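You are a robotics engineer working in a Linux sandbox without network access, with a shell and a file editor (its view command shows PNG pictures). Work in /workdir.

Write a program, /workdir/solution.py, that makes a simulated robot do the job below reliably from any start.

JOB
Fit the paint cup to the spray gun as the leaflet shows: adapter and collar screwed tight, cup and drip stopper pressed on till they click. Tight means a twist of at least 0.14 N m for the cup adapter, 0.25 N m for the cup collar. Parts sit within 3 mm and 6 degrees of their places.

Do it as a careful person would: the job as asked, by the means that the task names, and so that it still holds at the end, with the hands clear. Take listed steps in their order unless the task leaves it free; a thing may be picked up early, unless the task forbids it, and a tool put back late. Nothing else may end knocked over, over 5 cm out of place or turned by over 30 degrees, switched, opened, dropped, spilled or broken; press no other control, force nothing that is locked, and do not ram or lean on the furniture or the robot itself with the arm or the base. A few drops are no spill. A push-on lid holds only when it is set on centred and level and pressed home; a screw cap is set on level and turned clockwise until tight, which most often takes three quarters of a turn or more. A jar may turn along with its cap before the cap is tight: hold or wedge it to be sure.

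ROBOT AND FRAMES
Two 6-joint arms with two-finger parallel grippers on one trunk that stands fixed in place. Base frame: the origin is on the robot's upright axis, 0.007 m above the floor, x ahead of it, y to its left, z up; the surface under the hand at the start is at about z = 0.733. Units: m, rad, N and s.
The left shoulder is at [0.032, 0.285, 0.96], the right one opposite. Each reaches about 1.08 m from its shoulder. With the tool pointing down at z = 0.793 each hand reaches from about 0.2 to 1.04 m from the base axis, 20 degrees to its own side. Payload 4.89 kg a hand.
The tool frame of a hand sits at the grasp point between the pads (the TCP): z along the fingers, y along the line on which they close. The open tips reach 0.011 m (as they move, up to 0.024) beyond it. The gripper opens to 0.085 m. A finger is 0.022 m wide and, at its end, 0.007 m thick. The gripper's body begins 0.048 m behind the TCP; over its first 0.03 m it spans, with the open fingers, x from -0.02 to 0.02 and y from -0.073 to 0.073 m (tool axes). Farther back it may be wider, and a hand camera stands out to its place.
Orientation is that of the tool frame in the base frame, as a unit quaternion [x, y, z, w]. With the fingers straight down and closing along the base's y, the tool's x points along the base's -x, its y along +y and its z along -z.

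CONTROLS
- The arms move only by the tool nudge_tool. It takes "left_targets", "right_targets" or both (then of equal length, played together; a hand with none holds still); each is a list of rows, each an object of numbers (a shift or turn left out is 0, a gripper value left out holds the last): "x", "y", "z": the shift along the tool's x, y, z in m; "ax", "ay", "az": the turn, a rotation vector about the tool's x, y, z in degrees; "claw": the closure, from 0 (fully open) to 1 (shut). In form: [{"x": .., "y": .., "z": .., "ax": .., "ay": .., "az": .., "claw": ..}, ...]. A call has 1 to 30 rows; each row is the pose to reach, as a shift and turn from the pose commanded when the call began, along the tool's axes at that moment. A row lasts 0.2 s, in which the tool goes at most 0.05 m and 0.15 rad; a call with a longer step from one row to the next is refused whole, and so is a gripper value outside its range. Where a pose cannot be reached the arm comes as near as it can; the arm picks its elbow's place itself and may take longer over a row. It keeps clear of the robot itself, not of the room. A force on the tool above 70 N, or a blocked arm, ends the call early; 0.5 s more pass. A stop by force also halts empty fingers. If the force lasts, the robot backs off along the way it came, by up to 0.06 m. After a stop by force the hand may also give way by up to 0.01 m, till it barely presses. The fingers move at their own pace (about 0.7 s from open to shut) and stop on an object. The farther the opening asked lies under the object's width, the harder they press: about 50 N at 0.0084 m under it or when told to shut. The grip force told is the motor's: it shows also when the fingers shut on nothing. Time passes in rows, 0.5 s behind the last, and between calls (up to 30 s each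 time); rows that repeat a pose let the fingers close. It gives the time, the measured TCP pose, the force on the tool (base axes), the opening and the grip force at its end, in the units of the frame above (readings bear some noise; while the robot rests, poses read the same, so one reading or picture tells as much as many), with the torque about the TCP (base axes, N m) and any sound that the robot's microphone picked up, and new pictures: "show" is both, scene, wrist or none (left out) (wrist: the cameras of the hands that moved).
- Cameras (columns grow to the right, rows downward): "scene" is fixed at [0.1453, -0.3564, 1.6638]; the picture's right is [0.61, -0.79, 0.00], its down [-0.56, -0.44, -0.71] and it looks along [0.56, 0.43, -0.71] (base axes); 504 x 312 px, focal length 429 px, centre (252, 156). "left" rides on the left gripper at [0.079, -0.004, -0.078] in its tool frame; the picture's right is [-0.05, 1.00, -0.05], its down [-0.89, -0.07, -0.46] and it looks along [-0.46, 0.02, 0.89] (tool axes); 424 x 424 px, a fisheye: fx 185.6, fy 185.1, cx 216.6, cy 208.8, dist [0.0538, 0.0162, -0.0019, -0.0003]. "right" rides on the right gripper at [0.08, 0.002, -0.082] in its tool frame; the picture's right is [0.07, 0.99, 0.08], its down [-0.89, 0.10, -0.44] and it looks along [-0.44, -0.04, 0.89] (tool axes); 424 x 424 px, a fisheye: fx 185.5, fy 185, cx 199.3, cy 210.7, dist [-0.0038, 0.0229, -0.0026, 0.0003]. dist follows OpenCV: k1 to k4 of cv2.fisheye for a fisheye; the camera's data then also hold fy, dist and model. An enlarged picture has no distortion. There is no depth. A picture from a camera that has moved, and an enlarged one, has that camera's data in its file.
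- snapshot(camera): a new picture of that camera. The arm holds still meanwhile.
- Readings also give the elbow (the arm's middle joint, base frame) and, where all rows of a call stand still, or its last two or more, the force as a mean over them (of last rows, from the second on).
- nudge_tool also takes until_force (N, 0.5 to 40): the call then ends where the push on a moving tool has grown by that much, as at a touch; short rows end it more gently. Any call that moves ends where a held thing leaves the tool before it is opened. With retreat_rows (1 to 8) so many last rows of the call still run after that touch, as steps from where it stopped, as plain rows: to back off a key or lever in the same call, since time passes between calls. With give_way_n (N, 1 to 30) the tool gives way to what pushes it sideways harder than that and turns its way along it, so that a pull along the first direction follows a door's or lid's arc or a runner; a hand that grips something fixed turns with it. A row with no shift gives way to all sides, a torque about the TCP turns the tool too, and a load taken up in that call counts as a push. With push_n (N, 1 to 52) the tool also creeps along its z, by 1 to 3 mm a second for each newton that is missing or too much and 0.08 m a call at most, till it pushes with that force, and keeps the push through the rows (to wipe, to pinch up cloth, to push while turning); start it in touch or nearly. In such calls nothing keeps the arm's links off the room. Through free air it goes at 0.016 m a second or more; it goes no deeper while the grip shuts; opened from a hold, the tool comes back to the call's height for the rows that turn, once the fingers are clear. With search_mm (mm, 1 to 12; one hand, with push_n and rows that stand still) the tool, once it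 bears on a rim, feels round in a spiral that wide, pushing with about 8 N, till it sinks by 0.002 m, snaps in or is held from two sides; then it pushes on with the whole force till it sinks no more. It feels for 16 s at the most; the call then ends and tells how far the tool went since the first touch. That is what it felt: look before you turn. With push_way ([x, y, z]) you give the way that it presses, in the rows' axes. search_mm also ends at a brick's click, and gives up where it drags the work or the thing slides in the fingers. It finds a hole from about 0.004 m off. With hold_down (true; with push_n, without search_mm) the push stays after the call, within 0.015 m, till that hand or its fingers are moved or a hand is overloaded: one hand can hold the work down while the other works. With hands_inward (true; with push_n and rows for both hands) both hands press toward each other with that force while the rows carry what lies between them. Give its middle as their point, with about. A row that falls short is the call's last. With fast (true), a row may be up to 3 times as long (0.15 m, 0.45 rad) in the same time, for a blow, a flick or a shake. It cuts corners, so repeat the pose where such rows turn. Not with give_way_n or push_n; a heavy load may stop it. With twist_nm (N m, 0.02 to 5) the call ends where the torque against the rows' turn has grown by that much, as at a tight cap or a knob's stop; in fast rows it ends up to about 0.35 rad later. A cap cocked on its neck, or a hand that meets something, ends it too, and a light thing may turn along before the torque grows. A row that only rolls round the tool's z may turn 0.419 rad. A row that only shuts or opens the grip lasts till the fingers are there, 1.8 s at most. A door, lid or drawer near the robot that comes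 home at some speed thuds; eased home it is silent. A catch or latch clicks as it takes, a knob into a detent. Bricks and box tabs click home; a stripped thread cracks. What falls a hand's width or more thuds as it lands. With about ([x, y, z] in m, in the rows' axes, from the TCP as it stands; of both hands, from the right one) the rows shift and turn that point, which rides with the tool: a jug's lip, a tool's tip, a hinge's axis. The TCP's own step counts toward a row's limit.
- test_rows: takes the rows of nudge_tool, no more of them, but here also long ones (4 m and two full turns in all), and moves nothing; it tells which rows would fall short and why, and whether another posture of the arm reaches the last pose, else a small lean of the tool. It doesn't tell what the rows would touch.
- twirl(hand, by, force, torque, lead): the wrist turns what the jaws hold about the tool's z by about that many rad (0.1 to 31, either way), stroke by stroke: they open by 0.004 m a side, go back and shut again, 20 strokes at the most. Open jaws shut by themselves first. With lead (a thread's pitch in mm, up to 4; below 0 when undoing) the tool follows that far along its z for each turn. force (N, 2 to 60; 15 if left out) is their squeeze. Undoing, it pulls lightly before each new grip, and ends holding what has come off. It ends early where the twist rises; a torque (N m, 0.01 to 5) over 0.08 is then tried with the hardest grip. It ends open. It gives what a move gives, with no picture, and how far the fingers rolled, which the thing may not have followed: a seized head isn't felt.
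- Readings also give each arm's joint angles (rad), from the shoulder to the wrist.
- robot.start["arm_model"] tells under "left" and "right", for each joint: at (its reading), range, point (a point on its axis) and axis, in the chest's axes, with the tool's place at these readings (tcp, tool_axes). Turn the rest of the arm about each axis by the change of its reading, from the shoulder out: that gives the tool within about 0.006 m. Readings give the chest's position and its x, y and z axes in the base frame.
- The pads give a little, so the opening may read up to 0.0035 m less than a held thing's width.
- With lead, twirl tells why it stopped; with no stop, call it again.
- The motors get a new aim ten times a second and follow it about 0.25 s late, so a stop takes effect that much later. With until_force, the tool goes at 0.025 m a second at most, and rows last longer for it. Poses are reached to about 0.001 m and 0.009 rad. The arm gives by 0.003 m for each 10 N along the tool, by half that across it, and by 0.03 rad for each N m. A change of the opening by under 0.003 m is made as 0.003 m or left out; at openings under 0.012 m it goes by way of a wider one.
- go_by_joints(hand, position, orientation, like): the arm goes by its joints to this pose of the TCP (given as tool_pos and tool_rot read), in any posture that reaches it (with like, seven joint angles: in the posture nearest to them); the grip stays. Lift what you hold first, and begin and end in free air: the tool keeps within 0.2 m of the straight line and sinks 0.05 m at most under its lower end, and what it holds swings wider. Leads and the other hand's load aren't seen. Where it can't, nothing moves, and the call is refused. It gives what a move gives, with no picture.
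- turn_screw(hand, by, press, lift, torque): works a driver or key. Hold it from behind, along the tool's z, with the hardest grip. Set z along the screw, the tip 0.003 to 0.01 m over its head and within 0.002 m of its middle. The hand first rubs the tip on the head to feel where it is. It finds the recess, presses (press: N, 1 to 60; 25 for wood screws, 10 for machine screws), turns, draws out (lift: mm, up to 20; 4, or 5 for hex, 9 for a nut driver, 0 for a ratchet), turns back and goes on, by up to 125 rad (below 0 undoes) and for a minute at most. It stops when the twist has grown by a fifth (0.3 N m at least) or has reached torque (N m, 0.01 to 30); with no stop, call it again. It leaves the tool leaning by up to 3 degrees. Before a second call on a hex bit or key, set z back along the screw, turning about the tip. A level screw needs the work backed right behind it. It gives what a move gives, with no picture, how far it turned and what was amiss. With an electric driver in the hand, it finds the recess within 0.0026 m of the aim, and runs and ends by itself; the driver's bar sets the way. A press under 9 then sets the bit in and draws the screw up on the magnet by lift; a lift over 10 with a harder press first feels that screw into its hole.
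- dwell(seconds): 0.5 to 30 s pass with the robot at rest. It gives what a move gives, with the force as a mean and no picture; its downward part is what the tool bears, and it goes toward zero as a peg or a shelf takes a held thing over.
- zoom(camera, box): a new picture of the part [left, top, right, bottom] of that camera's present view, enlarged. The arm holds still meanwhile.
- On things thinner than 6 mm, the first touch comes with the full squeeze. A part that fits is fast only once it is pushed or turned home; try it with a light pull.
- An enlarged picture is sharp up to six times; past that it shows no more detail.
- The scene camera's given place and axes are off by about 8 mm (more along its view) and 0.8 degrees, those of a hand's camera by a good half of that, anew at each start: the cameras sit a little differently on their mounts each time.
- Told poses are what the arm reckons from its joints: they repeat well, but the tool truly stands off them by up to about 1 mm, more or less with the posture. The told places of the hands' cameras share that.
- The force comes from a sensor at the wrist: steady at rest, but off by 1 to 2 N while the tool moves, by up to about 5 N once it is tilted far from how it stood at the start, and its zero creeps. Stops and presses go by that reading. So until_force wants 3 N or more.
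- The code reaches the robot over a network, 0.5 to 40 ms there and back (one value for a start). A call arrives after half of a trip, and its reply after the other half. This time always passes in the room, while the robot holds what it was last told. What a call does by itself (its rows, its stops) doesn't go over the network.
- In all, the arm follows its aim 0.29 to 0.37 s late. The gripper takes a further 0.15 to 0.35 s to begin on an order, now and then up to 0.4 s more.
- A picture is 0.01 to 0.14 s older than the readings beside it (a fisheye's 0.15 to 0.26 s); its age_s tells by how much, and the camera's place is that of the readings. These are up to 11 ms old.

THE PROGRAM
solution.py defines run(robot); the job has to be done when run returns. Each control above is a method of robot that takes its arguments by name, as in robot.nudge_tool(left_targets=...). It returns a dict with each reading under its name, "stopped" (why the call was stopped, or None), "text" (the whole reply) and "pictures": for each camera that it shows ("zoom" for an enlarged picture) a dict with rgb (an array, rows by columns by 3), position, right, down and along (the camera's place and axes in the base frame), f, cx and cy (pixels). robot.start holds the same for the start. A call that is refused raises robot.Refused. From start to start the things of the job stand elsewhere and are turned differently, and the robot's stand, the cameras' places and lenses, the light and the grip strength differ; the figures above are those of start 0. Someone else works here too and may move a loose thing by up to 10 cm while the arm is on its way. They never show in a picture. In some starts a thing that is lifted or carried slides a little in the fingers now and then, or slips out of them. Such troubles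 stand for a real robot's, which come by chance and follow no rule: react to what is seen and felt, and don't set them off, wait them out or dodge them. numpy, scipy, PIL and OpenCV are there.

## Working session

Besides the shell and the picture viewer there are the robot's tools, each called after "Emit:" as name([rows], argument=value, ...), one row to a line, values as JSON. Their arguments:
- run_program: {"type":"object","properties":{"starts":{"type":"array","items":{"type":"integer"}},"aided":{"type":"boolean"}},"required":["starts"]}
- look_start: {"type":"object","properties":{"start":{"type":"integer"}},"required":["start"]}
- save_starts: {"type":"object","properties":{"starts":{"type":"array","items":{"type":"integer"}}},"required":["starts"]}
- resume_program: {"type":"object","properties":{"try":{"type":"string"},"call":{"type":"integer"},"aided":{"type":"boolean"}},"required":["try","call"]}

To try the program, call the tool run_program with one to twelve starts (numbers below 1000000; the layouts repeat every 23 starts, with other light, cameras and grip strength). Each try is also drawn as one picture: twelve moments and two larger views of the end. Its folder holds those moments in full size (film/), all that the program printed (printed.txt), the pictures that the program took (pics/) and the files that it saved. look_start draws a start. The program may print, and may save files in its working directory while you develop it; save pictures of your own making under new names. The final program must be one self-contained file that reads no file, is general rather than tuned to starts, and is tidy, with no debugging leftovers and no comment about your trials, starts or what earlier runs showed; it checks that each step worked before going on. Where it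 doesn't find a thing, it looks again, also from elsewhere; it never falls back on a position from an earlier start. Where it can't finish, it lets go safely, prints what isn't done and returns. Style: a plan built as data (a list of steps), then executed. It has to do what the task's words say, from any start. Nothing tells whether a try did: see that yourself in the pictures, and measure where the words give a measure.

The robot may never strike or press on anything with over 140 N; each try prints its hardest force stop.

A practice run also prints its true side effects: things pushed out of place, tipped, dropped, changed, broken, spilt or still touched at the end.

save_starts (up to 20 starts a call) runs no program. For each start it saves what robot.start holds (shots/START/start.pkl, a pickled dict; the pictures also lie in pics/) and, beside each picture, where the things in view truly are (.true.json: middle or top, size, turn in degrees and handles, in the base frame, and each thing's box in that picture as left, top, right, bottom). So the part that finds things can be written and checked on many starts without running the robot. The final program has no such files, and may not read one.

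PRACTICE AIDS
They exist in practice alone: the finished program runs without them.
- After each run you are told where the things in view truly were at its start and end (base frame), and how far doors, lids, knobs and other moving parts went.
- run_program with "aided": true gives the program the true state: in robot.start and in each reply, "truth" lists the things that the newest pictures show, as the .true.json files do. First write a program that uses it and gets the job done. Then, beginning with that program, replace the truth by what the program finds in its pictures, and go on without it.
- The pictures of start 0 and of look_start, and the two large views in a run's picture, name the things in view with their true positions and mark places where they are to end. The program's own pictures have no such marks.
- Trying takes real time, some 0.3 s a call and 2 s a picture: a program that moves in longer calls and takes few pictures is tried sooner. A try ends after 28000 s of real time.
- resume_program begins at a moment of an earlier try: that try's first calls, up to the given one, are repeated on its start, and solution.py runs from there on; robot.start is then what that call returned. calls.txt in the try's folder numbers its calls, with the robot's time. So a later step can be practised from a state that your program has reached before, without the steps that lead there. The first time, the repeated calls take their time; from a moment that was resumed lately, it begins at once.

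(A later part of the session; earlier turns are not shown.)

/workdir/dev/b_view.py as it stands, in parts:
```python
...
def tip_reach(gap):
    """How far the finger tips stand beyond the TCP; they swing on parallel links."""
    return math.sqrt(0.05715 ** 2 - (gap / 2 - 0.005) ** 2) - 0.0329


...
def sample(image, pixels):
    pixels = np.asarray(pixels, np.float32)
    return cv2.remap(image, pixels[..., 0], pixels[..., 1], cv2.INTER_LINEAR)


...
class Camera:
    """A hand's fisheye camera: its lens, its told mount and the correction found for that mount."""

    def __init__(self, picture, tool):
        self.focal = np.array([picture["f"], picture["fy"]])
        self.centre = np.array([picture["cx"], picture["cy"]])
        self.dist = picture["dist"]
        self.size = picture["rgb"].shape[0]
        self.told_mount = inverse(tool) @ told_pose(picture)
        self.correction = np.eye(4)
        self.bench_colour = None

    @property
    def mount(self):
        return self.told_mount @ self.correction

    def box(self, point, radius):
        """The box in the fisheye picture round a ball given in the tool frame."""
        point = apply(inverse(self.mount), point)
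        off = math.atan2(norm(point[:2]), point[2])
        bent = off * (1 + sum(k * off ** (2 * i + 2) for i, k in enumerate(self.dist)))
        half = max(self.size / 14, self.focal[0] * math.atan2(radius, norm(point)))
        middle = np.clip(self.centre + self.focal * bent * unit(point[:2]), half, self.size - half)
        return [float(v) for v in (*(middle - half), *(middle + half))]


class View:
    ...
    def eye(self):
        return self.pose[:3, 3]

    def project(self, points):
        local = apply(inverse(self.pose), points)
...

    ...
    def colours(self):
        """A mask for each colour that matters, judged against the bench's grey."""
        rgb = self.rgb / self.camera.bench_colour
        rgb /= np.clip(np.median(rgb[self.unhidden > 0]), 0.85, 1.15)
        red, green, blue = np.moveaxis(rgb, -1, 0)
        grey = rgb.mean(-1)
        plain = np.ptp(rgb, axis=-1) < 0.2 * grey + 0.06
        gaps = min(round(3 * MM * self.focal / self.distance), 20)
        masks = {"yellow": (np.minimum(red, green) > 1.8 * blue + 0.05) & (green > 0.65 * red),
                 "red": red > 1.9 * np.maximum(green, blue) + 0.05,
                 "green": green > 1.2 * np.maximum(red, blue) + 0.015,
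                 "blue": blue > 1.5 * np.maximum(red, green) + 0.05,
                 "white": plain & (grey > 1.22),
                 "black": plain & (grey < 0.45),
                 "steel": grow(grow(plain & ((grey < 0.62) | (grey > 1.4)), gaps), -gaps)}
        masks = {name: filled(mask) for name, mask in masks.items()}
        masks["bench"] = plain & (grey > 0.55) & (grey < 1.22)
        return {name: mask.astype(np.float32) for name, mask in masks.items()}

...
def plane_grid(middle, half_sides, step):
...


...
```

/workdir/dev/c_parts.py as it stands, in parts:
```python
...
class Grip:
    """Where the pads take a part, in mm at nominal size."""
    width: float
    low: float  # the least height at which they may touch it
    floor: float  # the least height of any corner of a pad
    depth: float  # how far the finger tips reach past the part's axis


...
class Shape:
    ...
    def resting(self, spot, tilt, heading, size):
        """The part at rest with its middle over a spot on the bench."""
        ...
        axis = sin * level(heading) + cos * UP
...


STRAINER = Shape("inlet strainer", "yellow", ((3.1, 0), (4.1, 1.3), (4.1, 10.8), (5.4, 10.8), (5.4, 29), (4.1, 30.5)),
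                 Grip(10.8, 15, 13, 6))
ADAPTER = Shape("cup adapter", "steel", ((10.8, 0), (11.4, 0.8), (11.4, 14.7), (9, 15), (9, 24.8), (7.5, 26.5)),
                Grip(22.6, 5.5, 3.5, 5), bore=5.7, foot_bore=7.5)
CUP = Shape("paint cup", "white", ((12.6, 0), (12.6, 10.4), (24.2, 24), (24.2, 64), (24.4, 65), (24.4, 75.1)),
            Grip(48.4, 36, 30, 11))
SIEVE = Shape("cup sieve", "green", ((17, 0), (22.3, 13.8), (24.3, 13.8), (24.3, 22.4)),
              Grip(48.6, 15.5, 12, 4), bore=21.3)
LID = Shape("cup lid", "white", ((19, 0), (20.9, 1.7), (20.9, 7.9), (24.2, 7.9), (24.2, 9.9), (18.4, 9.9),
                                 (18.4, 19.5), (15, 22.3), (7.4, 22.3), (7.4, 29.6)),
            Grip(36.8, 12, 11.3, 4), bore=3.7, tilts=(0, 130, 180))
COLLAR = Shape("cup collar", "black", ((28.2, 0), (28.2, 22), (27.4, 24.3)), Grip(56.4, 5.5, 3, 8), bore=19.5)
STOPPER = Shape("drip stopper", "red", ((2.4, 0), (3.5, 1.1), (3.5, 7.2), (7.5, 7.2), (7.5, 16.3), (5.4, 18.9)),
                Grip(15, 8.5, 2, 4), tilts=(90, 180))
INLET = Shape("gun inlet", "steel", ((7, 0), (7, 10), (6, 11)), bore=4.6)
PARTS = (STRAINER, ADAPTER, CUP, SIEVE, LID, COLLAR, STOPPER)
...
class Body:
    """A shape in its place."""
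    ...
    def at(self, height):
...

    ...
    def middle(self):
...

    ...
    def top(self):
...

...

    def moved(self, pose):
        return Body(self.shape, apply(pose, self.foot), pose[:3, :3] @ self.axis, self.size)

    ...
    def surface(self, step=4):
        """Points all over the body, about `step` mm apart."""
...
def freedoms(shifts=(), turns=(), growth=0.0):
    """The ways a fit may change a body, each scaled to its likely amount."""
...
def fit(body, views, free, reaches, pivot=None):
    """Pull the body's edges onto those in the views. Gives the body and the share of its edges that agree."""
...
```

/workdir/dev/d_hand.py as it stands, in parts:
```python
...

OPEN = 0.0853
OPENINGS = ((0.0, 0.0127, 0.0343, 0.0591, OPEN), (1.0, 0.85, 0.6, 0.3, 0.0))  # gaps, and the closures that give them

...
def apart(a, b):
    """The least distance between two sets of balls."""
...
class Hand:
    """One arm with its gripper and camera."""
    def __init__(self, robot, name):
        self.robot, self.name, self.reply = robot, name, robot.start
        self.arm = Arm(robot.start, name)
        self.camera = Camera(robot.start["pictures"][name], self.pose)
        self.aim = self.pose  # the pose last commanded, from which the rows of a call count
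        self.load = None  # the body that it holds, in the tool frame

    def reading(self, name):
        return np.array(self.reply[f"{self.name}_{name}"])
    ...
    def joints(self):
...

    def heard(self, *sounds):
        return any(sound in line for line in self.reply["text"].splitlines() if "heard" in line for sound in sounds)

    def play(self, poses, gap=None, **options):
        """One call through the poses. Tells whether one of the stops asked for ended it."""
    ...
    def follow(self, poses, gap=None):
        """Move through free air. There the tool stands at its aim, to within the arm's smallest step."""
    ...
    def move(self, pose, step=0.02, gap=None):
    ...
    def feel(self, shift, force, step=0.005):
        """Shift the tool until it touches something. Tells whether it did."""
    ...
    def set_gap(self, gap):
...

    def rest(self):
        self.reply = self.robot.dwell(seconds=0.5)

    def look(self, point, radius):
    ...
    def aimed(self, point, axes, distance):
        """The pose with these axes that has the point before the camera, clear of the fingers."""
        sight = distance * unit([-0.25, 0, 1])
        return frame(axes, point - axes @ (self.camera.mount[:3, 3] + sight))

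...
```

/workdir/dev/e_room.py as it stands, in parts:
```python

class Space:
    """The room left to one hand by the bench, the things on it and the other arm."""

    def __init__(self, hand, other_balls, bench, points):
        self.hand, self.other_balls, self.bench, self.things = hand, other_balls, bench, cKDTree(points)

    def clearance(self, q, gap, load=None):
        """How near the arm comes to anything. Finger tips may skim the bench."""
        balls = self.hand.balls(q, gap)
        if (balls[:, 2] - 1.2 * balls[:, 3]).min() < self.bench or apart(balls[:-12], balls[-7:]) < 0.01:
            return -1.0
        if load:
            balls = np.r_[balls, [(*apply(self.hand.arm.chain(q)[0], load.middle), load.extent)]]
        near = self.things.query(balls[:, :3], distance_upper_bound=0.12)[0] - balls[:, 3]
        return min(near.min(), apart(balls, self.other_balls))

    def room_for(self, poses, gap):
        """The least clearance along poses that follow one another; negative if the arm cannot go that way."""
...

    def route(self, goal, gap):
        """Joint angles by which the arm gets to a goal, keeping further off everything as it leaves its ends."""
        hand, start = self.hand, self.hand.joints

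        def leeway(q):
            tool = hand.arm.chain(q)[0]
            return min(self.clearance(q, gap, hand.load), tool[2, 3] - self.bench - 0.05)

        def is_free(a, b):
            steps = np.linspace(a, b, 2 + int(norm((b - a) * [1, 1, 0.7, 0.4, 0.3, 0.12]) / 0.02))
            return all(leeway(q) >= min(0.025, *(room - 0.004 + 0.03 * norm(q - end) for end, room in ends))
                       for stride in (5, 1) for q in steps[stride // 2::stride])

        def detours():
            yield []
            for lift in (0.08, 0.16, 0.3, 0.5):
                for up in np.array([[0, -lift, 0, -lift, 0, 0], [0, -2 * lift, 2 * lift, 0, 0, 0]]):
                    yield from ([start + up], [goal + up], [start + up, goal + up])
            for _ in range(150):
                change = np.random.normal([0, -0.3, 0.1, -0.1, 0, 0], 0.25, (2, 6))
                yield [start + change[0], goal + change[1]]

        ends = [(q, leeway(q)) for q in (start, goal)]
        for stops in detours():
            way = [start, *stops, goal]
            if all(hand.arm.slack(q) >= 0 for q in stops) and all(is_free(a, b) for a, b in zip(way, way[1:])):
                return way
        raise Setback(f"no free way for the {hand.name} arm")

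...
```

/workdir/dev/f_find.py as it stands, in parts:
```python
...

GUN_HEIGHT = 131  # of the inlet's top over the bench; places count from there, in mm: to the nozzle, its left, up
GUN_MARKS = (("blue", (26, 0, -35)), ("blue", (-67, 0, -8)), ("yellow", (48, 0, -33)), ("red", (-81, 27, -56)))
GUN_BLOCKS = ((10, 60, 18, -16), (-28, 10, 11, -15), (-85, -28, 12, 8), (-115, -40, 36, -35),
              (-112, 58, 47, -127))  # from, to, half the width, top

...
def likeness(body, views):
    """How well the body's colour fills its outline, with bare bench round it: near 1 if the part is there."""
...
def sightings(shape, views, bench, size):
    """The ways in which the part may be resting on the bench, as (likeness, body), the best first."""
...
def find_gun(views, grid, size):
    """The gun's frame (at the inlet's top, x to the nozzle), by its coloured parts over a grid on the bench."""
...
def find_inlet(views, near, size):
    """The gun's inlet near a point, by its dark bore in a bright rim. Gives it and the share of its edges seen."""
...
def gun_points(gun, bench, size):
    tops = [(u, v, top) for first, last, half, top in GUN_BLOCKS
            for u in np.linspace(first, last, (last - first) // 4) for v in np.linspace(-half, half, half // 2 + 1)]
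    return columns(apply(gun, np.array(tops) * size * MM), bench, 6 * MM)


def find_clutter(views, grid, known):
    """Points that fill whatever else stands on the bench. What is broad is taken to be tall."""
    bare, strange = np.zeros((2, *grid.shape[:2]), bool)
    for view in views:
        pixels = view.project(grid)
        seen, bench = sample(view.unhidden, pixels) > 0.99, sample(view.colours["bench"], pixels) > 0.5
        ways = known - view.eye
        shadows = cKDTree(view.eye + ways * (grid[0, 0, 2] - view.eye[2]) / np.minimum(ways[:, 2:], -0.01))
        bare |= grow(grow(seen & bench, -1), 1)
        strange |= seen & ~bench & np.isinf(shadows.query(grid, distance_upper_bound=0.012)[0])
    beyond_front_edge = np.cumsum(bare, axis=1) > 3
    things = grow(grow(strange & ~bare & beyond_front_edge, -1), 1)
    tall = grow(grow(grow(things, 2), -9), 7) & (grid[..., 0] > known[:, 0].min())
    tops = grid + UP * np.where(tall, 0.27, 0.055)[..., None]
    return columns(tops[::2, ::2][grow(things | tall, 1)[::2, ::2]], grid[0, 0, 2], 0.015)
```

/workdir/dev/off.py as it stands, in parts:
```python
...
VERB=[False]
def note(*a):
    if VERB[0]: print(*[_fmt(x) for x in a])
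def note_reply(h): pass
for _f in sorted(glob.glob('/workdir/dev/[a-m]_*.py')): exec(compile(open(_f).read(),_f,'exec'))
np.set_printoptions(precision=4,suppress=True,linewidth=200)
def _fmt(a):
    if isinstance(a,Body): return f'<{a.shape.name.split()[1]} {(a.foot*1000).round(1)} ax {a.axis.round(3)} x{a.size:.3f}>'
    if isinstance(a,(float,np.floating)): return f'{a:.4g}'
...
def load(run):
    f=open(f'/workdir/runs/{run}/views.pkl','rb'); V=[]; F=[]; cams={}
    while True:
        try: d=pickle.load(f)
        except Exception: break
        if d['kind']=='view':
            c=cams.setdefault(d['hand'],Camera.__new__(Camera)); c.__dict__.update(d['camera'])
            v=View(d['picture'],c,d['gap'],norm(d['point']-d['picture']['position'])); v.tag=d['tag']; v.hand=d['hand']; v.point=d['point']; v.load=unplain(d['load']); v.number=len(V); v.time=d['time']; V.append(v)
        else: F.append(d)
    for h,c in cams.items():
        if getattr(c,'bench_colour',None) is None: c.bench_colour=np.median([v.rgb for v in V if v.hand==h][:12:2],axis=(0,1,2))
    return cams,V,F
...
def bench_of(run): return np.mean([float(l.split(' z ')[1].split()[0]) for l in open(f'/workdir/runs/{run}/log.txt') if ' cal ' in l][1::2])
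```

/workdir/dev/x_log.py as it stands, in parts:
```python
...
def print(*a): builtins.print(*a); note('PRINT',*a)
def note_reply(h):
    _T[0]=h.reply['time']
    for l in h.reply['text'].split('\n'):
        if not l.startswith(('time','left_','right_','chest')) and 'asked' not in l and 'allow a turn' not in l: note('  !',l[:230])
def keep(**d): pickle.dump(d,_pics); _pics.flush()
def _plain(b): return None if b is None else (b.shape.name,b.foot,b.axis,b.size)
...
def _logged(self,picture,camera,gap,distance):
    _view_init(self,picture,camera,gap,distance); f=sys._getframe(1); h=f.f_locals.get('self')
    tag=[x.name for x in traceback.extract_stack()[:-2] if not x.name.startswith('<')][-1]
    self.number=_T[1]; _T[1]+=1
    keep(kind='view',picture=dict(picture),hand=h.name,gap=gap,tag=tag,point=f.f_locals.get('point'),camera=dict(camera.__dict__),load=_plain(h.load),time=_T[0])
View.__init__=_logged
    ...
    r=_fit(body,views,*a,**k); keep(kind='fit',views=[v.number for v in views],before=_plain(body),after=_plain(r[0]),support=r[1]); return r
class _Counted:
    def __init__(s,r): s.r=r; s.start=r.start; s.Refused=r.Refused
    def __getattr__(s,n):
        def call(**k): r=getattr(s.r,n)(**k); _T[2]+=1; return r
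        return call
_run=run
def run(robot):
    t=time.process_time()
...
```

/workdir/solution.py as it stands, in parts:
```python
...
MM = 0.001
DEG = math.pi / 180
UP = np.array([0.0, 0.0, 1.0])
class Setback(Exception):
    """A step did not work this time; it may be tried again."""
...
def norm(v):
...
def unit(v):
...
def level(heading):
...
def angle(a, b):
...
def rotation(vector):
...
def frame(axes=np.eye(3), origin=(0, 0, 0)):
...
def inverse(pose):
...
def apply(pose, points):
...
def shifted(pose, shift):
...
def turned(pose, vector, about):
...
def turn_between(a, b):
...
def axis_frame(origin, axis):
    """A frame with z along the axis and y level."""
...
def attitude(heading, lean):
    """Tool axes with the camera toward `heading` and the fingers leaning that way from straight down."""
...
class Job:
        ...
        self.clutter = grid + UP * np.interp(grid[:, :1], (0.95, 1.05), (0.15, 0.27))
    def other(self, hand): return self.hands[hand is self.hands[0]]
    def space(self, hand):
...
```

View /workdir/tmp/a.png

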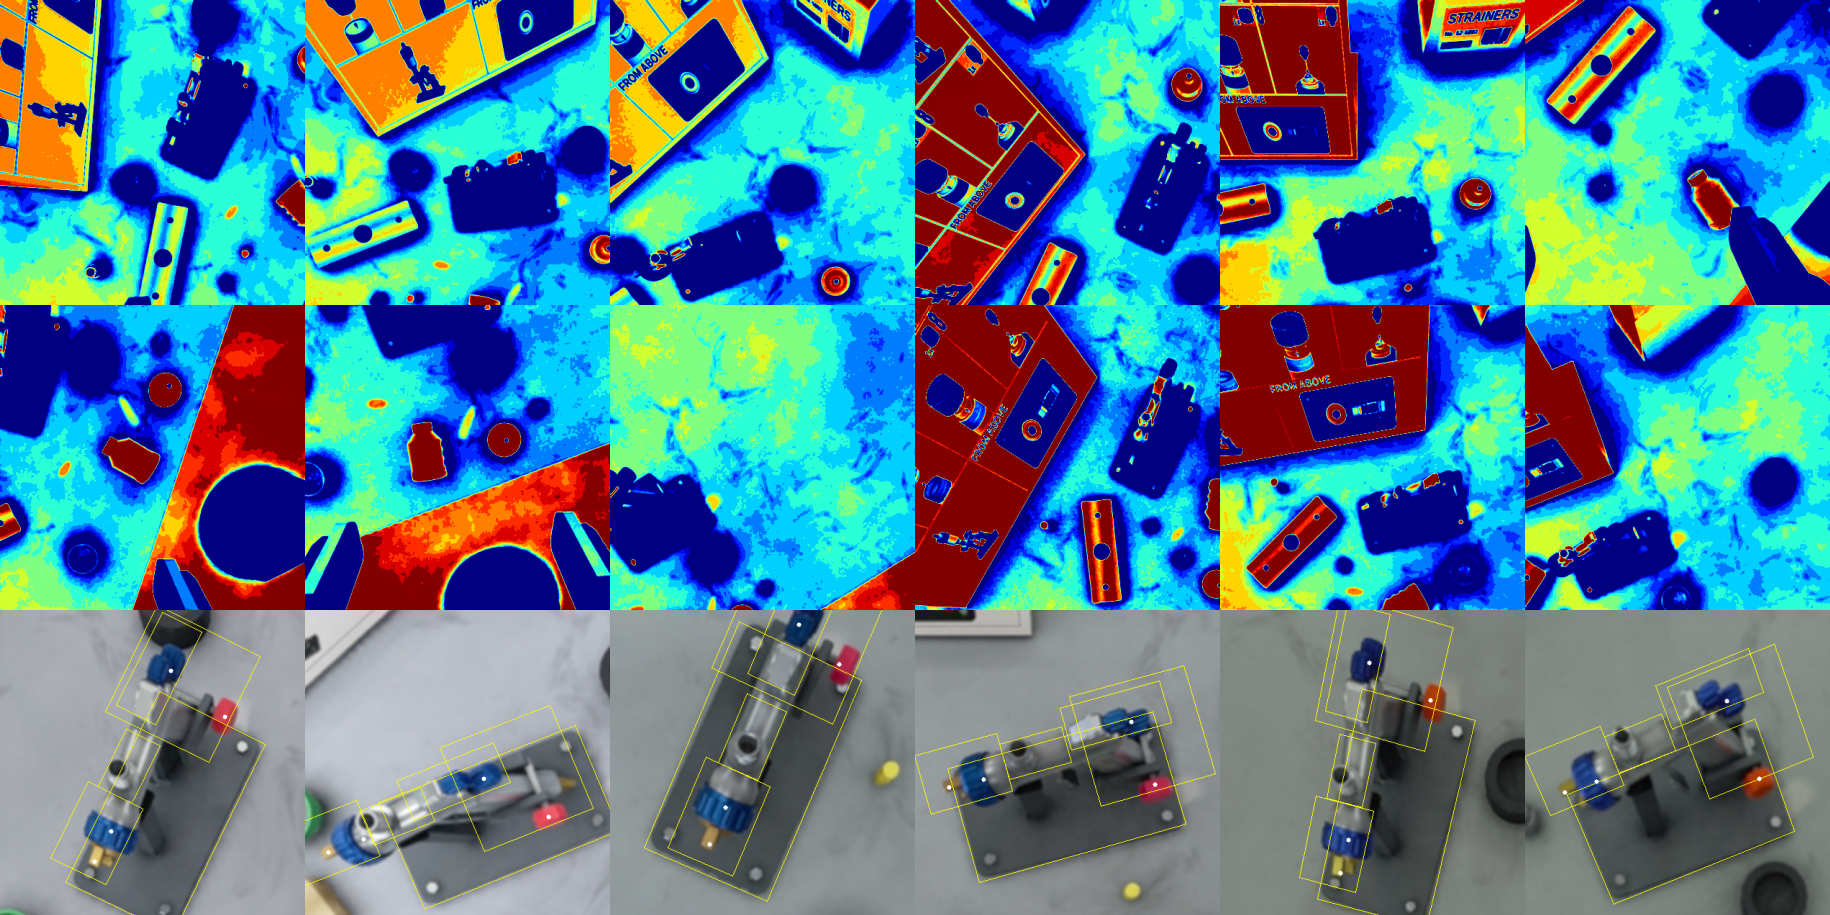

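```bash
cd /workdir && python - <<'E'
s=open('dev/b_view.py').read()
s=s.replace('''        rgb /= np.clip(np.median(rgb[self.unhidden > 0]), 0.85, 1.15)
''','''        rgb /= min(np.percentile(np.r_[rgb[rgb > 0.75], 1], 30), 1.2)
''').replace('"white": plain & (grey > 1.22)','"white": plain & (grey > 1.25)')
s=s.replace('''        masks["bench"] = plain & (grey > 0.55) & (grey < 1.22)
''','''        masks["bench"] = plain & (grey > 0.55) & (grey < 1.3)
        masks["bare"] = masks["bench"] & (grey < 1.17)
''')
open('dev/b_view.py','w').write(s)
s=open('dev/f_find.py').read()
s=s.replace('''GUN_BLOCKS = ((10, 60, 18, -16), (-28, 10, 11, -15), (-85, -28, 12, 8), (-115, -40, 36, -35),
              (-112, 58, 47, -127))  # from, to, half the width, top''','''GUN_BLOCKS = ((10, 58, -18, 18, -16), (-28, 10, -11, 11, -15), (-83, -28, -11, 11, 8), (-102, -40, -20, 20, -35),
              (-94, -68, 0, 36, -44), (-112, 58, -47, 47, -127))  # rear, front, right, left, top''')
s=s.replace('''    tops = [(u, v, top) for first, last, half, top in GUN_BLOCKS
            for u in np.linspace(first, last, (last - first) // 4) for v in np.linspace(-half, half, half // 2 + 1)]''','''    tops = [(u, v, top) for rear, front, right, left, top in GUN_BLOCKS
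            for u in np.linspace(rear, front, (front - rear) // 3) for v in np.linspace(right, left, (left - right) // 3)]''')
s=s.replace('sample(view.colours["bench"], pixels) > 0.5','sample(view.colours["bare"], pixels) > 0.5').replace("GUN_HEIGHT = 131 ","GUN_HEIGHT = 130.5 ")
open('dev/f_find.py','w').write(s)
s=open('dev/c_parts.py').read()
s=s.replace('''    """Where the pads take a part, in mm at nominal size."""
    width: float
    low: float  # the least height at which they may touch it
    floor: float  # the least height of any corner of a pad
    depth: float  # how far the finger tips reach past the part's axis
''','''    """The band by which the pads take a part, in mm at nominal size."""
    width: float
    low: float
    high: float
    floor: float  # the pads stay above this height, clear of what the part goes on
''')
for a,b in (("Grip(10.8, 15, 13, 6)","Grip(10.8, 11, 29, 13.5)"),("Grip(22.6, 5.5, 3.5, 5)","Grip(22.6, 1, 14.7, 1)"),("Grip(48.4, 36, 30, 11)","Grip(48.4, 28, 58, 22)"),("Grip(48.6, 15.5, 12, 4)","Grip(48.6, 13.8, 22.4, 14.3)"),("Grip(36.8, 12, 11.3, 4)","Grip(36.8, 9.9, 19.5, 10.7)"),("Grip(56.4, 5.5, 3, 8)","Grip(56.4, 2, 22, 2)"),("Grip(15, 8.5, 2, 4)","Grip(15, 7.2, 16.3, 6.5)")):
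    assert a in s; s=s.replace(a,b)
s=s.replace('''    def moved(self, pose):''','''    @property
    def width(self):
        return self.shape.grip.width * self.size * MM

    def moved(self, pose):''')
open('dev/c_parts.py','w').write(s)
s=open('dev/d_hand.py').read()
s=s.replace('''    def rest(self):
        self.reply = self.robot.dwell(seconds=0.5)
''','''    def bear_down(self, push, zero):
        """Lower the aim until the tool pushes straight down with that force. Ends early, and says so, at a click."""
        height = self.pose[2, 3]
        for _ in range(16):
            miss = self.force - zero - push * UP
            if miss[2] > -1.5 or self.pose[2, 3] < height - 8 * MM:
                break
            self.play([shifted(self.aim, np.clip(miss * [0.15, 0.15, 0.45], -3, 3) * MM)] * 3)
            note('    bear', self.force - zero, (self.pose[2, 3] - height) / MM, (self.aim - self.pose)[:3, 3] / MM)  #DBG
            if self.heard("snap", "click"):
                return True
        return False

    def ease_off(self):
        self.play([shifted(self.aim, (self.pose - self.aim)[:3, 3])] * 2)

    def twist(self, centre, count=4):
        """The torque on the tool about an upright axis, which counts positive against a clockwise turn."""
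        torques = []
        for _ in range(count):
            self.reply = self.robot.dwell(seconds=0.5)
            torques.append((self.reading("torque") + np.cross(self.pose[:3, 3] - centre, self.reading("ft_force")))[2])
        note('    twist', np.mean(torques), np.std(torques), self.force)  #DBG
        return np.mean(torques)
''')
s=s.replace('''    def heard(self''','''    @property
    def force(self):
        return self.reading("mean force" if f"{self.name}_mean force" in self.reply else "ft_force")

    def heard(self''')
s=s.replace('''        self.load = None  # the body that it holds, in the tool frame
''','''        self.load = None  # the body that it holds, in the tool frame
        self.inlet = None  # the top of the gun's inlet, as this arm reckons it
''')
s=s.replace('''        sight = distance * unit([-0.25, 0, 1])
        return frame(axes, point - axes @ (self.camera.mount[:3, 3] + sight))''','''        return frame(axes, point - axes @ (self.camera.mount[:3, 3] + distance * SIGHT))''')
s=s.replace("OPEN = 0.0853\n","SIGHT = unit([-0.25, 0, 1])  # in the tool frame\nOPEN = 0.0853\n")
open('dev/d_hand.py','w').write(s)
s=open('dev/e_room.py').read()
s=s.replace("apart(balls, self.other_balls))","apart(balls, self.other_balls) + 0.003)")
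s=s.replace('''    def route(self''','''    def strain(self, pose, gap, retreat=HOVER):
        """How awkward a pose and the straight way to it are for the arm; infinite if they cannot be had."""
        room = self.room_for([shifted(pose, retreat * share) for share in (0, 0.3, 0.6, 1)], gap)
        if room < SNUG:
            return math.inf
        slack = self.hand.arm.slack(self.hand.arm.joints(pose))
        return (5 * MM / room) ** 2 + (0.12 / (slack + 0.06)) ** 2

    def route(self''')
s=s.replace('''class Space:''','''HOVER = 0.05 * UP
SNUG = 2.5 * MM  # the least clearance that a hand is given


class Space:''')
s=s.replace("tool[2, 3] - self.bench - 0.05)","tool[2, 3] - self.bench - 0.08)")
open('dev/e_room.py','w').write(s)
E
cat > dev/g_cell.py <<'E'


# ---------------------------------------------------------------- the robot at its bench

ALONG_BENCH = np.eye(3)[:2]


class Cell:
    """The two hands, and what they know of the bench and the things on it."""

    def __init__(self, robot):
        self.hands = [Hand(robot, name) for name in ("left", "right")]
        self.random = np.random.default_rng(0)
        self.middle = np.mean([hand.pose[1, 3] for hand in self.hands])
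        self.bench, self.size = 0.738, 1.0  # nominal, until they are measured
        self.loose, self.fitted = {}, {}  # the parts on the bench and on the gun, by shape
        self.gun, self.gun_points = None, np.zeros((0, 3))
        self.views = []  # of the whole bench
        unseen = self.grid(0.02).reshape(-1, 3)
        self.clutter = unseen + UP * np.interp(unseen[:, :1], (0.95, 1.05), (0.15, 0.27))

    def grid(self, step):
        return plane_grid(np.array([0.9, self.middle, self.bench]), (0.45, 0.8), step)

    def other(self, hand):
        return self.hands[hand is self.hands[0]]

    def nearer(self, point):
        return min(self.hands, key=lambda hand: norm(point - hand.arm.base))

    def known_points(self, without=None):
        bodies = [*self.loose.values(), *self.fitted.values()]
        return np.concatenate([self.gun_points] + [body.surface() for body in bodies if body.shape is not without])

    def space(self, hand, without=None, alone=False):
        """The room that a hand has, now or with the other one parked."""
        other = self.other(hand)
        balls = other.balls(other.arm.joints(other.parking) if alone else other.joints, other.gap)
        return Space(hand, balls, self.bench, np.r_[self.clutter, self.known_points(without)])

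    def park(self, hand):
        if norm((hand.pose - hand.parking)[:3, 3]) > 0.01:
            self.space(hand).travel(hand.parking)

    def travel(self, hand, pose, gap=None):
        self.park(self.other(hand))
        self.space(hand).travel(pose, gap)

    def face(self, hand, point, heading, lean, distance):
        """Point a hand's camera at a point, from as near to the given attitude (degrees) as there is room and sight."""
        space, bearing = self.space(hand, alone=True), hand.arm.bearing(point)
        poses = [hand.aimed(point, attitude(bearing + (heading + more) * DEG, (lean + steeper) * DEG), distance * far)
                 for far in (1, 1.25, 1.6) for steeper in (0, -10, 10, -20, 20, -35, 35, -55, 55, -75, 75, 90)
                 for more in range(0, 360, 20) if abs(lean + steeper) < 75]
        eyes = np.array([apply(pose, hand.camera.mount[:3, 3]) for pose in poses]) - point
        lines = point + unit(eyes)[:, None] * np.linspace(0.075, distance, 8)[:, None]
        costs = (norm(eyes - eyes[0]) / distance + 0.2 * norm([turn_between(poses[0], pose) for pose in poses])
                 + 30 * np.maximum(0.03 - space.things.query(lines)[0].min(1), 0))
        for index in np.argsort(costs):
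            if space.room_for([poses[index]], OPEN) > 0.025:
                return self.travel(hand, poses[index], OPEN)
        raise Setback(f"the {hand.name} camera cannot be brought to bear")

    def calibrate(self, hand):
        spot = np.array([0.74, self.middle + 0.15 * hand.arm.side, self.bench])
        if hand.camera.bench_colour is not None:  # it has been tried here before
            spot[:2] += self.random.uniform([-0.03, -0.15], [0.03, 0.15])
        views, pads = [], []
        for heading, lean in ((40, 35), (100, -15), (180, 0), (180, -25), (260, -15), (320, 35)):
            self.face(hand, spot, heading, lean, 0.35)
            views.append(hand.look(spot, 0.11))
            pads.append(hand.look(apply(hand.pose, [0, 0, 0.005]), OPEN / 2 + 0.012))
        pads[0].rgb = np.median([view.rgb for view in pads], axis=0)  # what lies behind the fingers drops out
        self.bench = calibrate(hand.camera, views, pads[:1], spot)
        hand.camera.calibrated = True

    def survey(self):
        """Take views of the whole bench; from other places, and farther out, if it has been done before."""
        again, self.views = bool(self.views), []
        for hand in self.hands:
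            if not hand.camera.calibrated:
                self.calibrate(hand)
            for aside in (0.03, 0.22, 0.42, 0.6)[:3 + again]:
                point = np.array([0.77, self.middle + aside * hand.arm.side, self.bench])
                point[:2] += again * self.random.uniform(-0.07, 0.07, 2)
                self.face(hand, point, 320, 22, 0.44)
                self.views += [hand.look(point + [ahead, 0, 0], 0.22) for ahead in (-0.11, 0.11)]

    def map_bench(self):
        """Note where the loose parts and all other things are in the views of the whole bench."""
        self.loose = {}
        for shape in PARTS:
            if shape not in self.fitted and (found := self.candidates(shape, self.views)):
                self.loose[shape] = found[0]
        self.clutter = find_clutter(self.views, self.grid(0.005), self.known_points())
        note('loose', *self.loose.values())  #DBG

    def candidates(self, shape, views):
        """The few places on the bench that look most like the part."""
        found = []
        for score, body in sightings(shape, views, self.bench, self.size):
            if score > 0.3 and all(norm(body.middle - other.middle) > 0.03 for other in found):
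                note('   candidate', score, body)  #DBG
                found.append(body)
        return found[:3]

    def measure_inlet(self, hand, near):
        views = []
        for heading, lean in ((225, -20), (180, 5), (135, -20)):
            self.face(hand, near, heading, lean, 0.2)
            views.append(hand.look(near, 0.035))
        inlet, support = find_inlet(views, near, self.size)
        note('inlet', hand.name, inlet, support, (inlet.top - near) / MM)  #DBG
        if support < 0.3:
            raise Setback("the gun's inlet is not to be seen")
        hand.inlet = inlet.top

    def examine(self, guess):
        """Look closely, from two sides, at where a part is thought to be. Gives it, or None if it is not there."""
        shape, hand, views = guess.shape, self.nearer(guess.middle), []
        for heading, lean in ((215, -20), (145, -20)):
            self.face(hand, guess.middle, heading, lean, 0.24)
            views.append(hand.look(guess.middle, guess.extent + 0.03))
        rivals = {}
        for _, body in sightings(shape, views, self.bench, self.size):
            rivals.setdefault(round(angle(body.axis, UP) / DEG), body)
        results = []
        for tilt, rival in rivals.items():
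            for turn in (0, 90, 180, 270) if tilt % 180 else (0,):
                body = rival.moved(turned(np.eye(4), turn * DEG * UP, rival.middle))
                free = freedoms(4 * MM * ALONG_BENCH, [0.3 * UP], 0.01)
                body, support = fit(body, views, free, np.array([3, 2, 1.5, 1, 0.6]) * MM, body.middle)
                results.append((support + likeness(body, views) / 2 + 0.05 * (tilt == 0), body))
                note('   rival', results[-1][0], support, body)  #DBG
        score, body = max(results, key=lambda result: result[0], default=(0, None))
        return body if score > 0.55 else None

    def guesses(self, shape):
        """Places to look for a part: where it was, round about there, then anywhere on the bench."""
        if last := self.loose.get(shape):
            yield last
            hand, spot = self.nearer(last.middle), np.r_[last.middle[:2], self.bench]
            self.face(hand, spot, 180, 5, 0.36)
            yield from self.candidates(shape, [hand.look(spot, 0.17)])
        yield from self.candidates(shape, self.views)[1:]
        self.survey()
        self.map_bench()
        yield from self.candidates(shape, self.views)

    def locate(self, shape):
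        for guess in self.guesses(shape):
            if body := self.examine(guess):
                self.loose[shape] = body
                note('located', body, truth_of(self, body))  #DBG
                return body
        raise Setback(f"the {shape.name} is not to be found")

    def seat(self, shape, height, hand=None):
        """The part in its place on the gun."""
        inlet = hand.inlet if hand else self.gun[:3, 3]
        return Body(shape, inlet + height * self.size * MM * UP, UP, self.size)

    def free_spot(self, shape):
        """A spot on the bench near the gun, with room round it, that both hands reach."""
        spots = self.grid(0.01).reshape(-1, 3)
        spots = spots[norm((spots - self.gun[:3, 3])[:, :2]) < 0.21]
        room = cKDTree(np.r_[self.clutter, self.known_points(shape)][:, :2]).query(spots[:, :2])[0]
        far = np.max([norm(spots - hand.arm.base) for hand in self.hands], axis=0)
        return spots[np.argmax(np.minimum(room, 0.08) - 0.1 * far)]
E
cat > dev/h_plan.py <<'E'


# ---------------------------------------------------------------- choosing grasps

LEEWAY = 12 * MM  # how much wider than a part the fingers open
LEANS = np.array([0, 15, 25, 35, 45, 55, 65, 75, 90, 105, 135, -15, -25, -35, -45, -55, -65, -75, -90, -105, -135]) * DEG
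SPINS = np.arange(0, 360, 15) * DEG


def cheapest(options):
    """The option with the least cost, which comes first in each."""
    return min(options, key=lambda option: option[0])


def grasp(body, azimuth, lean, bench):
    """The tool pose that takes a part with the fingers leaning from its axis, and the length (mm) that the pads hold."""
    grip, sin, cos = body.shape.grip, math.sin(lean), math.cos(lean)
    place = axis_frame(body.foot, body.axis) @ frame(rotation(azimuth * UP))
    axes = place[:3, :3] @ attitude(0, lean)
    out, up = np.mgrid[-14:14.1:1, -10:body.shape.height:0.5]  # places for the middle of the finger tips
    band = np.linspace(grip.low, grip.high, 10)[:, None, None] * body.size - up
    inside = np.minimum(11 - abs(band * sin - out * cos), band * cos + out * sin)
    held = np.sqrt(np.clip(inside / 8, 0, 1)).mean(0) * (grip.high - grip.low)
    corner = 11 * abs(axes[2, 0]) + ((body.width + LEEWAY) / 2 / MM + 7) * abs(axes[2, 1])
    allowed = ((up - 11 * abs(sin) + 18 * min(cos, 0) >= grip.floor * body.size)
               & ((body.foot[2] - bench) / MM + out * place[2, 0] + up * place[2, 2] - corner >= 0.8)
               & (max(body.shape.height * body.size * cos, 0) - up * cos + out * sin <= 33))
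    best = np.unravel_index(np.argmax(allowed * (held - 0.01 * abs(out))), out.shape)
    tips = apply(place, np.array([out[best], 0, up[best]]) * MM)
    return frame(axes, tips - axes[:, 2] * tip_reach(body.width)), held[best] * allowed[best]


def bringing(load, target, spin):
    """The tool pose that brings a held part to the target, spun about the part's axis."""
    return axis_frame(target.foot, target.axis) @ frame(rotation(spin * UP)) @ inverse(axis_frame(load.foot, load.axis))


def best_pick(cell, space, body, lean):
    options = [(math.inf, None)]
    for azimuth in SPINS:
        axes = axis_frame(body.foot, body.axis)[:3, :3] @ attitude(azimuth, lean)
        if axes[2, 2] > -0.2 or abs(axes[2, 1]) > 0.55:
            continue
        pose, held = grasp(body, azimuth, lean, cell.bench)
        if held > 2:
            cost = (4 / held) ** 2 + (axes[2, 1] / 0.25) ** 2 + angle(axes[:, 2], -UP) ** 2
            options.append((cost + space.strain(pose, body.width + LEEWAY) + cell.whim(), pose))
    return cheapest(options)


def best_place(cell, space, load, target):
    poses = [bringing(load, target, spin) for spin in SPINS]
    return cheapest((space.strain(pose, load.width + LEEWAY) + cell.whim(), pose) for pose in poses)


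def resting_places(cell, shape):
    """Ways to lay a part down on a free spot, each with a cost for taking it up again."""
    spot = cell.free_spot(shape)
    bearing = cell.nearer(cell.gun[:3, 3]).arm.bearing(spot)
    stances = [(0, 0, 0), (2, 90, 180), (2.5, 90, 150), (2.5, 90, 210), (3, 90, 90), (3, 90, 270), (5, 90, 0), (9, 180, 0)]
    return [(cost, shape.resting(spot, tilt, bearing + heading * DEG, cell.size))
            for cost, tilt, heading in stances if tilt in shape.tilts]


def plan_carry(cell, body, seat):
    """A hand, its pick pose, its place pose and the part's place there: the seat, or else a better one on the bench."""
    spaces = [cell.space(hand, body.shape, alone=True) for hand in cell.hands]
    picks = [(*best_pick(cell, space, body, lean), space) for space in spaces for lean in LEANS]
    targets = [(0, seat)] + [(8 + cost, place) for cost, place in resting_places(cell, body.shape)]
    best = (math.inf,)
    for (extra, target), (cost, pick, space) in itertools.product(targets, sorted(picks, key=lambda pick: pick[0])):
        if extra + cost < best[0]:
            more, place = best_place(cell, space, body.moved(inverse(pick)), target)
            best = cheapest([best, (extra + cost + more, space.hand, pick, place, target)])
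    if math.isinf(best[0]):
        raise Setback(f"there is no way to take the {body.shape.name}")
    note('carry', best[0], best[1].name, 'pick', _att(best[2]), 'place', _att(best[3]), 'seat' if best[4] is seat else best[4], body.moved(inverse(best[2])))  #DBG
    return best[1:]


def plan_press(cell, body, gap):
    """A hand, and the pose in which the lowest edge of its finger tips lies across the middle of the part's top."""
    options = []
    for hand in cell.hands:
        space = cell.space(hand, body.shape, alone=True)
        for heading, lean in itertools.product(SPINS, np.array([-45, -35, -25, -15, 15, 25, 35, 45]) * DEG):
            axes = attitude(heading, lean)
            pose = frame(axes, body.top - axes @ [-math.copysign(9.5 * MM, lean), 0, tip_reach(gap)])
            options.append((space.strain(pose, gap) + lean ** 2 + norm(body.top - hand.arm.base) + cell.whim(), hand, pose))
    cost, hand, pose = cheapest(options)
    if math.isinf(cost):
        raise Setback(f"there is no way to press the {body.shape.name}")
    note('press', cost, hand.name, _att(pose))  #DBG
    return hand, pose


NOTCH = 5 * DEG  # the turn in each row of a screwing stroke


def turning_grips(cell, hand, body):
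    """For each lean, the grips on an upright part, a notch apart and clockwise: (pose, joints, balls) or None."""
    space, gap = cell.space(hand, body.shape, alone=True), body.width + LEEWAY
    for lean in np.array([-45, -35, -25, -15, 0, 20, 35, 50]) * DEG:
        first, grips = grasp(body, 0, lean, cell.bench)[0], []
        for turn in np.arange(0, 2 * math.pi - 1e-6, NOTCH):
            pose = turned(first, -turn * UP, body.foot)
            q = hand.arm.joints(pose)
            fine = q is not None and hand.arm.slack(q) > 0.05 and space.clearance(q, gap) > SNUG
            grips.append((pose, q, hand.balls(q, gap)) if fine else None)
        yield lean, grips


def best_stroke(lean, grips, balls=None):
    """The cost and the poses of the longest stroke through such grips that keeps clear of the balls."""
    grips = [grip if grip and (balls is None or apart(grip[2], balls) > 0) else None for grip in grips]
    longest, stroke = [], []
    for grip in grips * 2:
        if not grip or (stroke and abs(grip[1] - stroke[-1][1]).max() > 0.3):
            stroke = []
        stroke = stroke + [grip] if grip else stroke
        longest = max(longest, stroke, key=len)
    spare = max(len(longest) - 30, 0) // 2
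    poses = [grip[0] for grip in longest[spare:spare + 30]]
    return (30 / len(poses) + lean ** 2 if len(poses) > 6 else math.inf), poses


def side_holds(cell, hand, body):
    """The ways (cost, pose, balls) in which a hand can hold an upright part from the side."""
    space, gap = cell.space(hand, body.shape, alone=True), body.width + 2 * LEEWAY
    for heading, lean in itertools.product(SPINS, np.array([-85, -72, 72, 85]) * DEG):
        axes = attitude(heading, lean)
        pose = frame(axes, body.at(body.shape.grip.low + 6) - axes[:, 2] * (tip_reach(body.width) - 8 * MM))
        if math.isfinite(cost := space.strain(pose, gap, -0.06 * axes[:, 2])):
            yield cost, pose, hand.balls(hand.arm.joints(pose), body.width)


def plan_screwing(cell, body, steadied):
    """The hand that turns a part, the poses of its stroke, and the pose in which the other holds the steadied part."""
    options = [(math.inf,)]
    for hand in cell.hands:
        holds = list(side_holds(cell, cell.other(hand), steadied)) if steadied else [(0, None, None)]
        for (lean, grips), (more, hold, balls) in itertools.product(turning_grips(cell, hand, body), holds):
            cost, stroke = best_stroke(lean, grips, balls)
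            options.append((cost + more / 3 + norm(body.top - hand.arm.base) + cell.whim(), hand, stroke, hold))
    best = cheapest(options)
    if math.isinf(best[0]):
        raise Setback(f"there is no way to turn the {body.shape.name}")
    note('screwing', best[0], best[1].name, _att(best[2][0]), len(best[2]), best[3] is not None and _att(best[3]))  #DBG
    return best[1:]
E
cat > dev/i_job.py <<'E'


# ---------------------------------------------------------------- handling the parts

TOUCH = 4.0  # N
FIRM, HARD = 5 * MM, 10 * MM  # how far under a part's width the fingers are driven


def open_round(hand, body):
    hand.set_gap(body.width + LEEWAY)


def holds(hand, body):
    return -4 * MM < hand.gap - body.width < 2 * MM


def close_on(hand, body, squeeze):
    hand.set_gap(max(body.width - squeeze, 0))
    if not holds(hand, body):
        note('   gap', hand.gap, body.width)  #DBG
        raise Setback(f"the fingers did not close on the {body.shape.name}")


def refit(hand, body, free):
    """Look at a body again from where the hand is. Gives it as seen, and the share of its edges that agree."""
    view = hand.look(body.middle, body.extent + 0.012)
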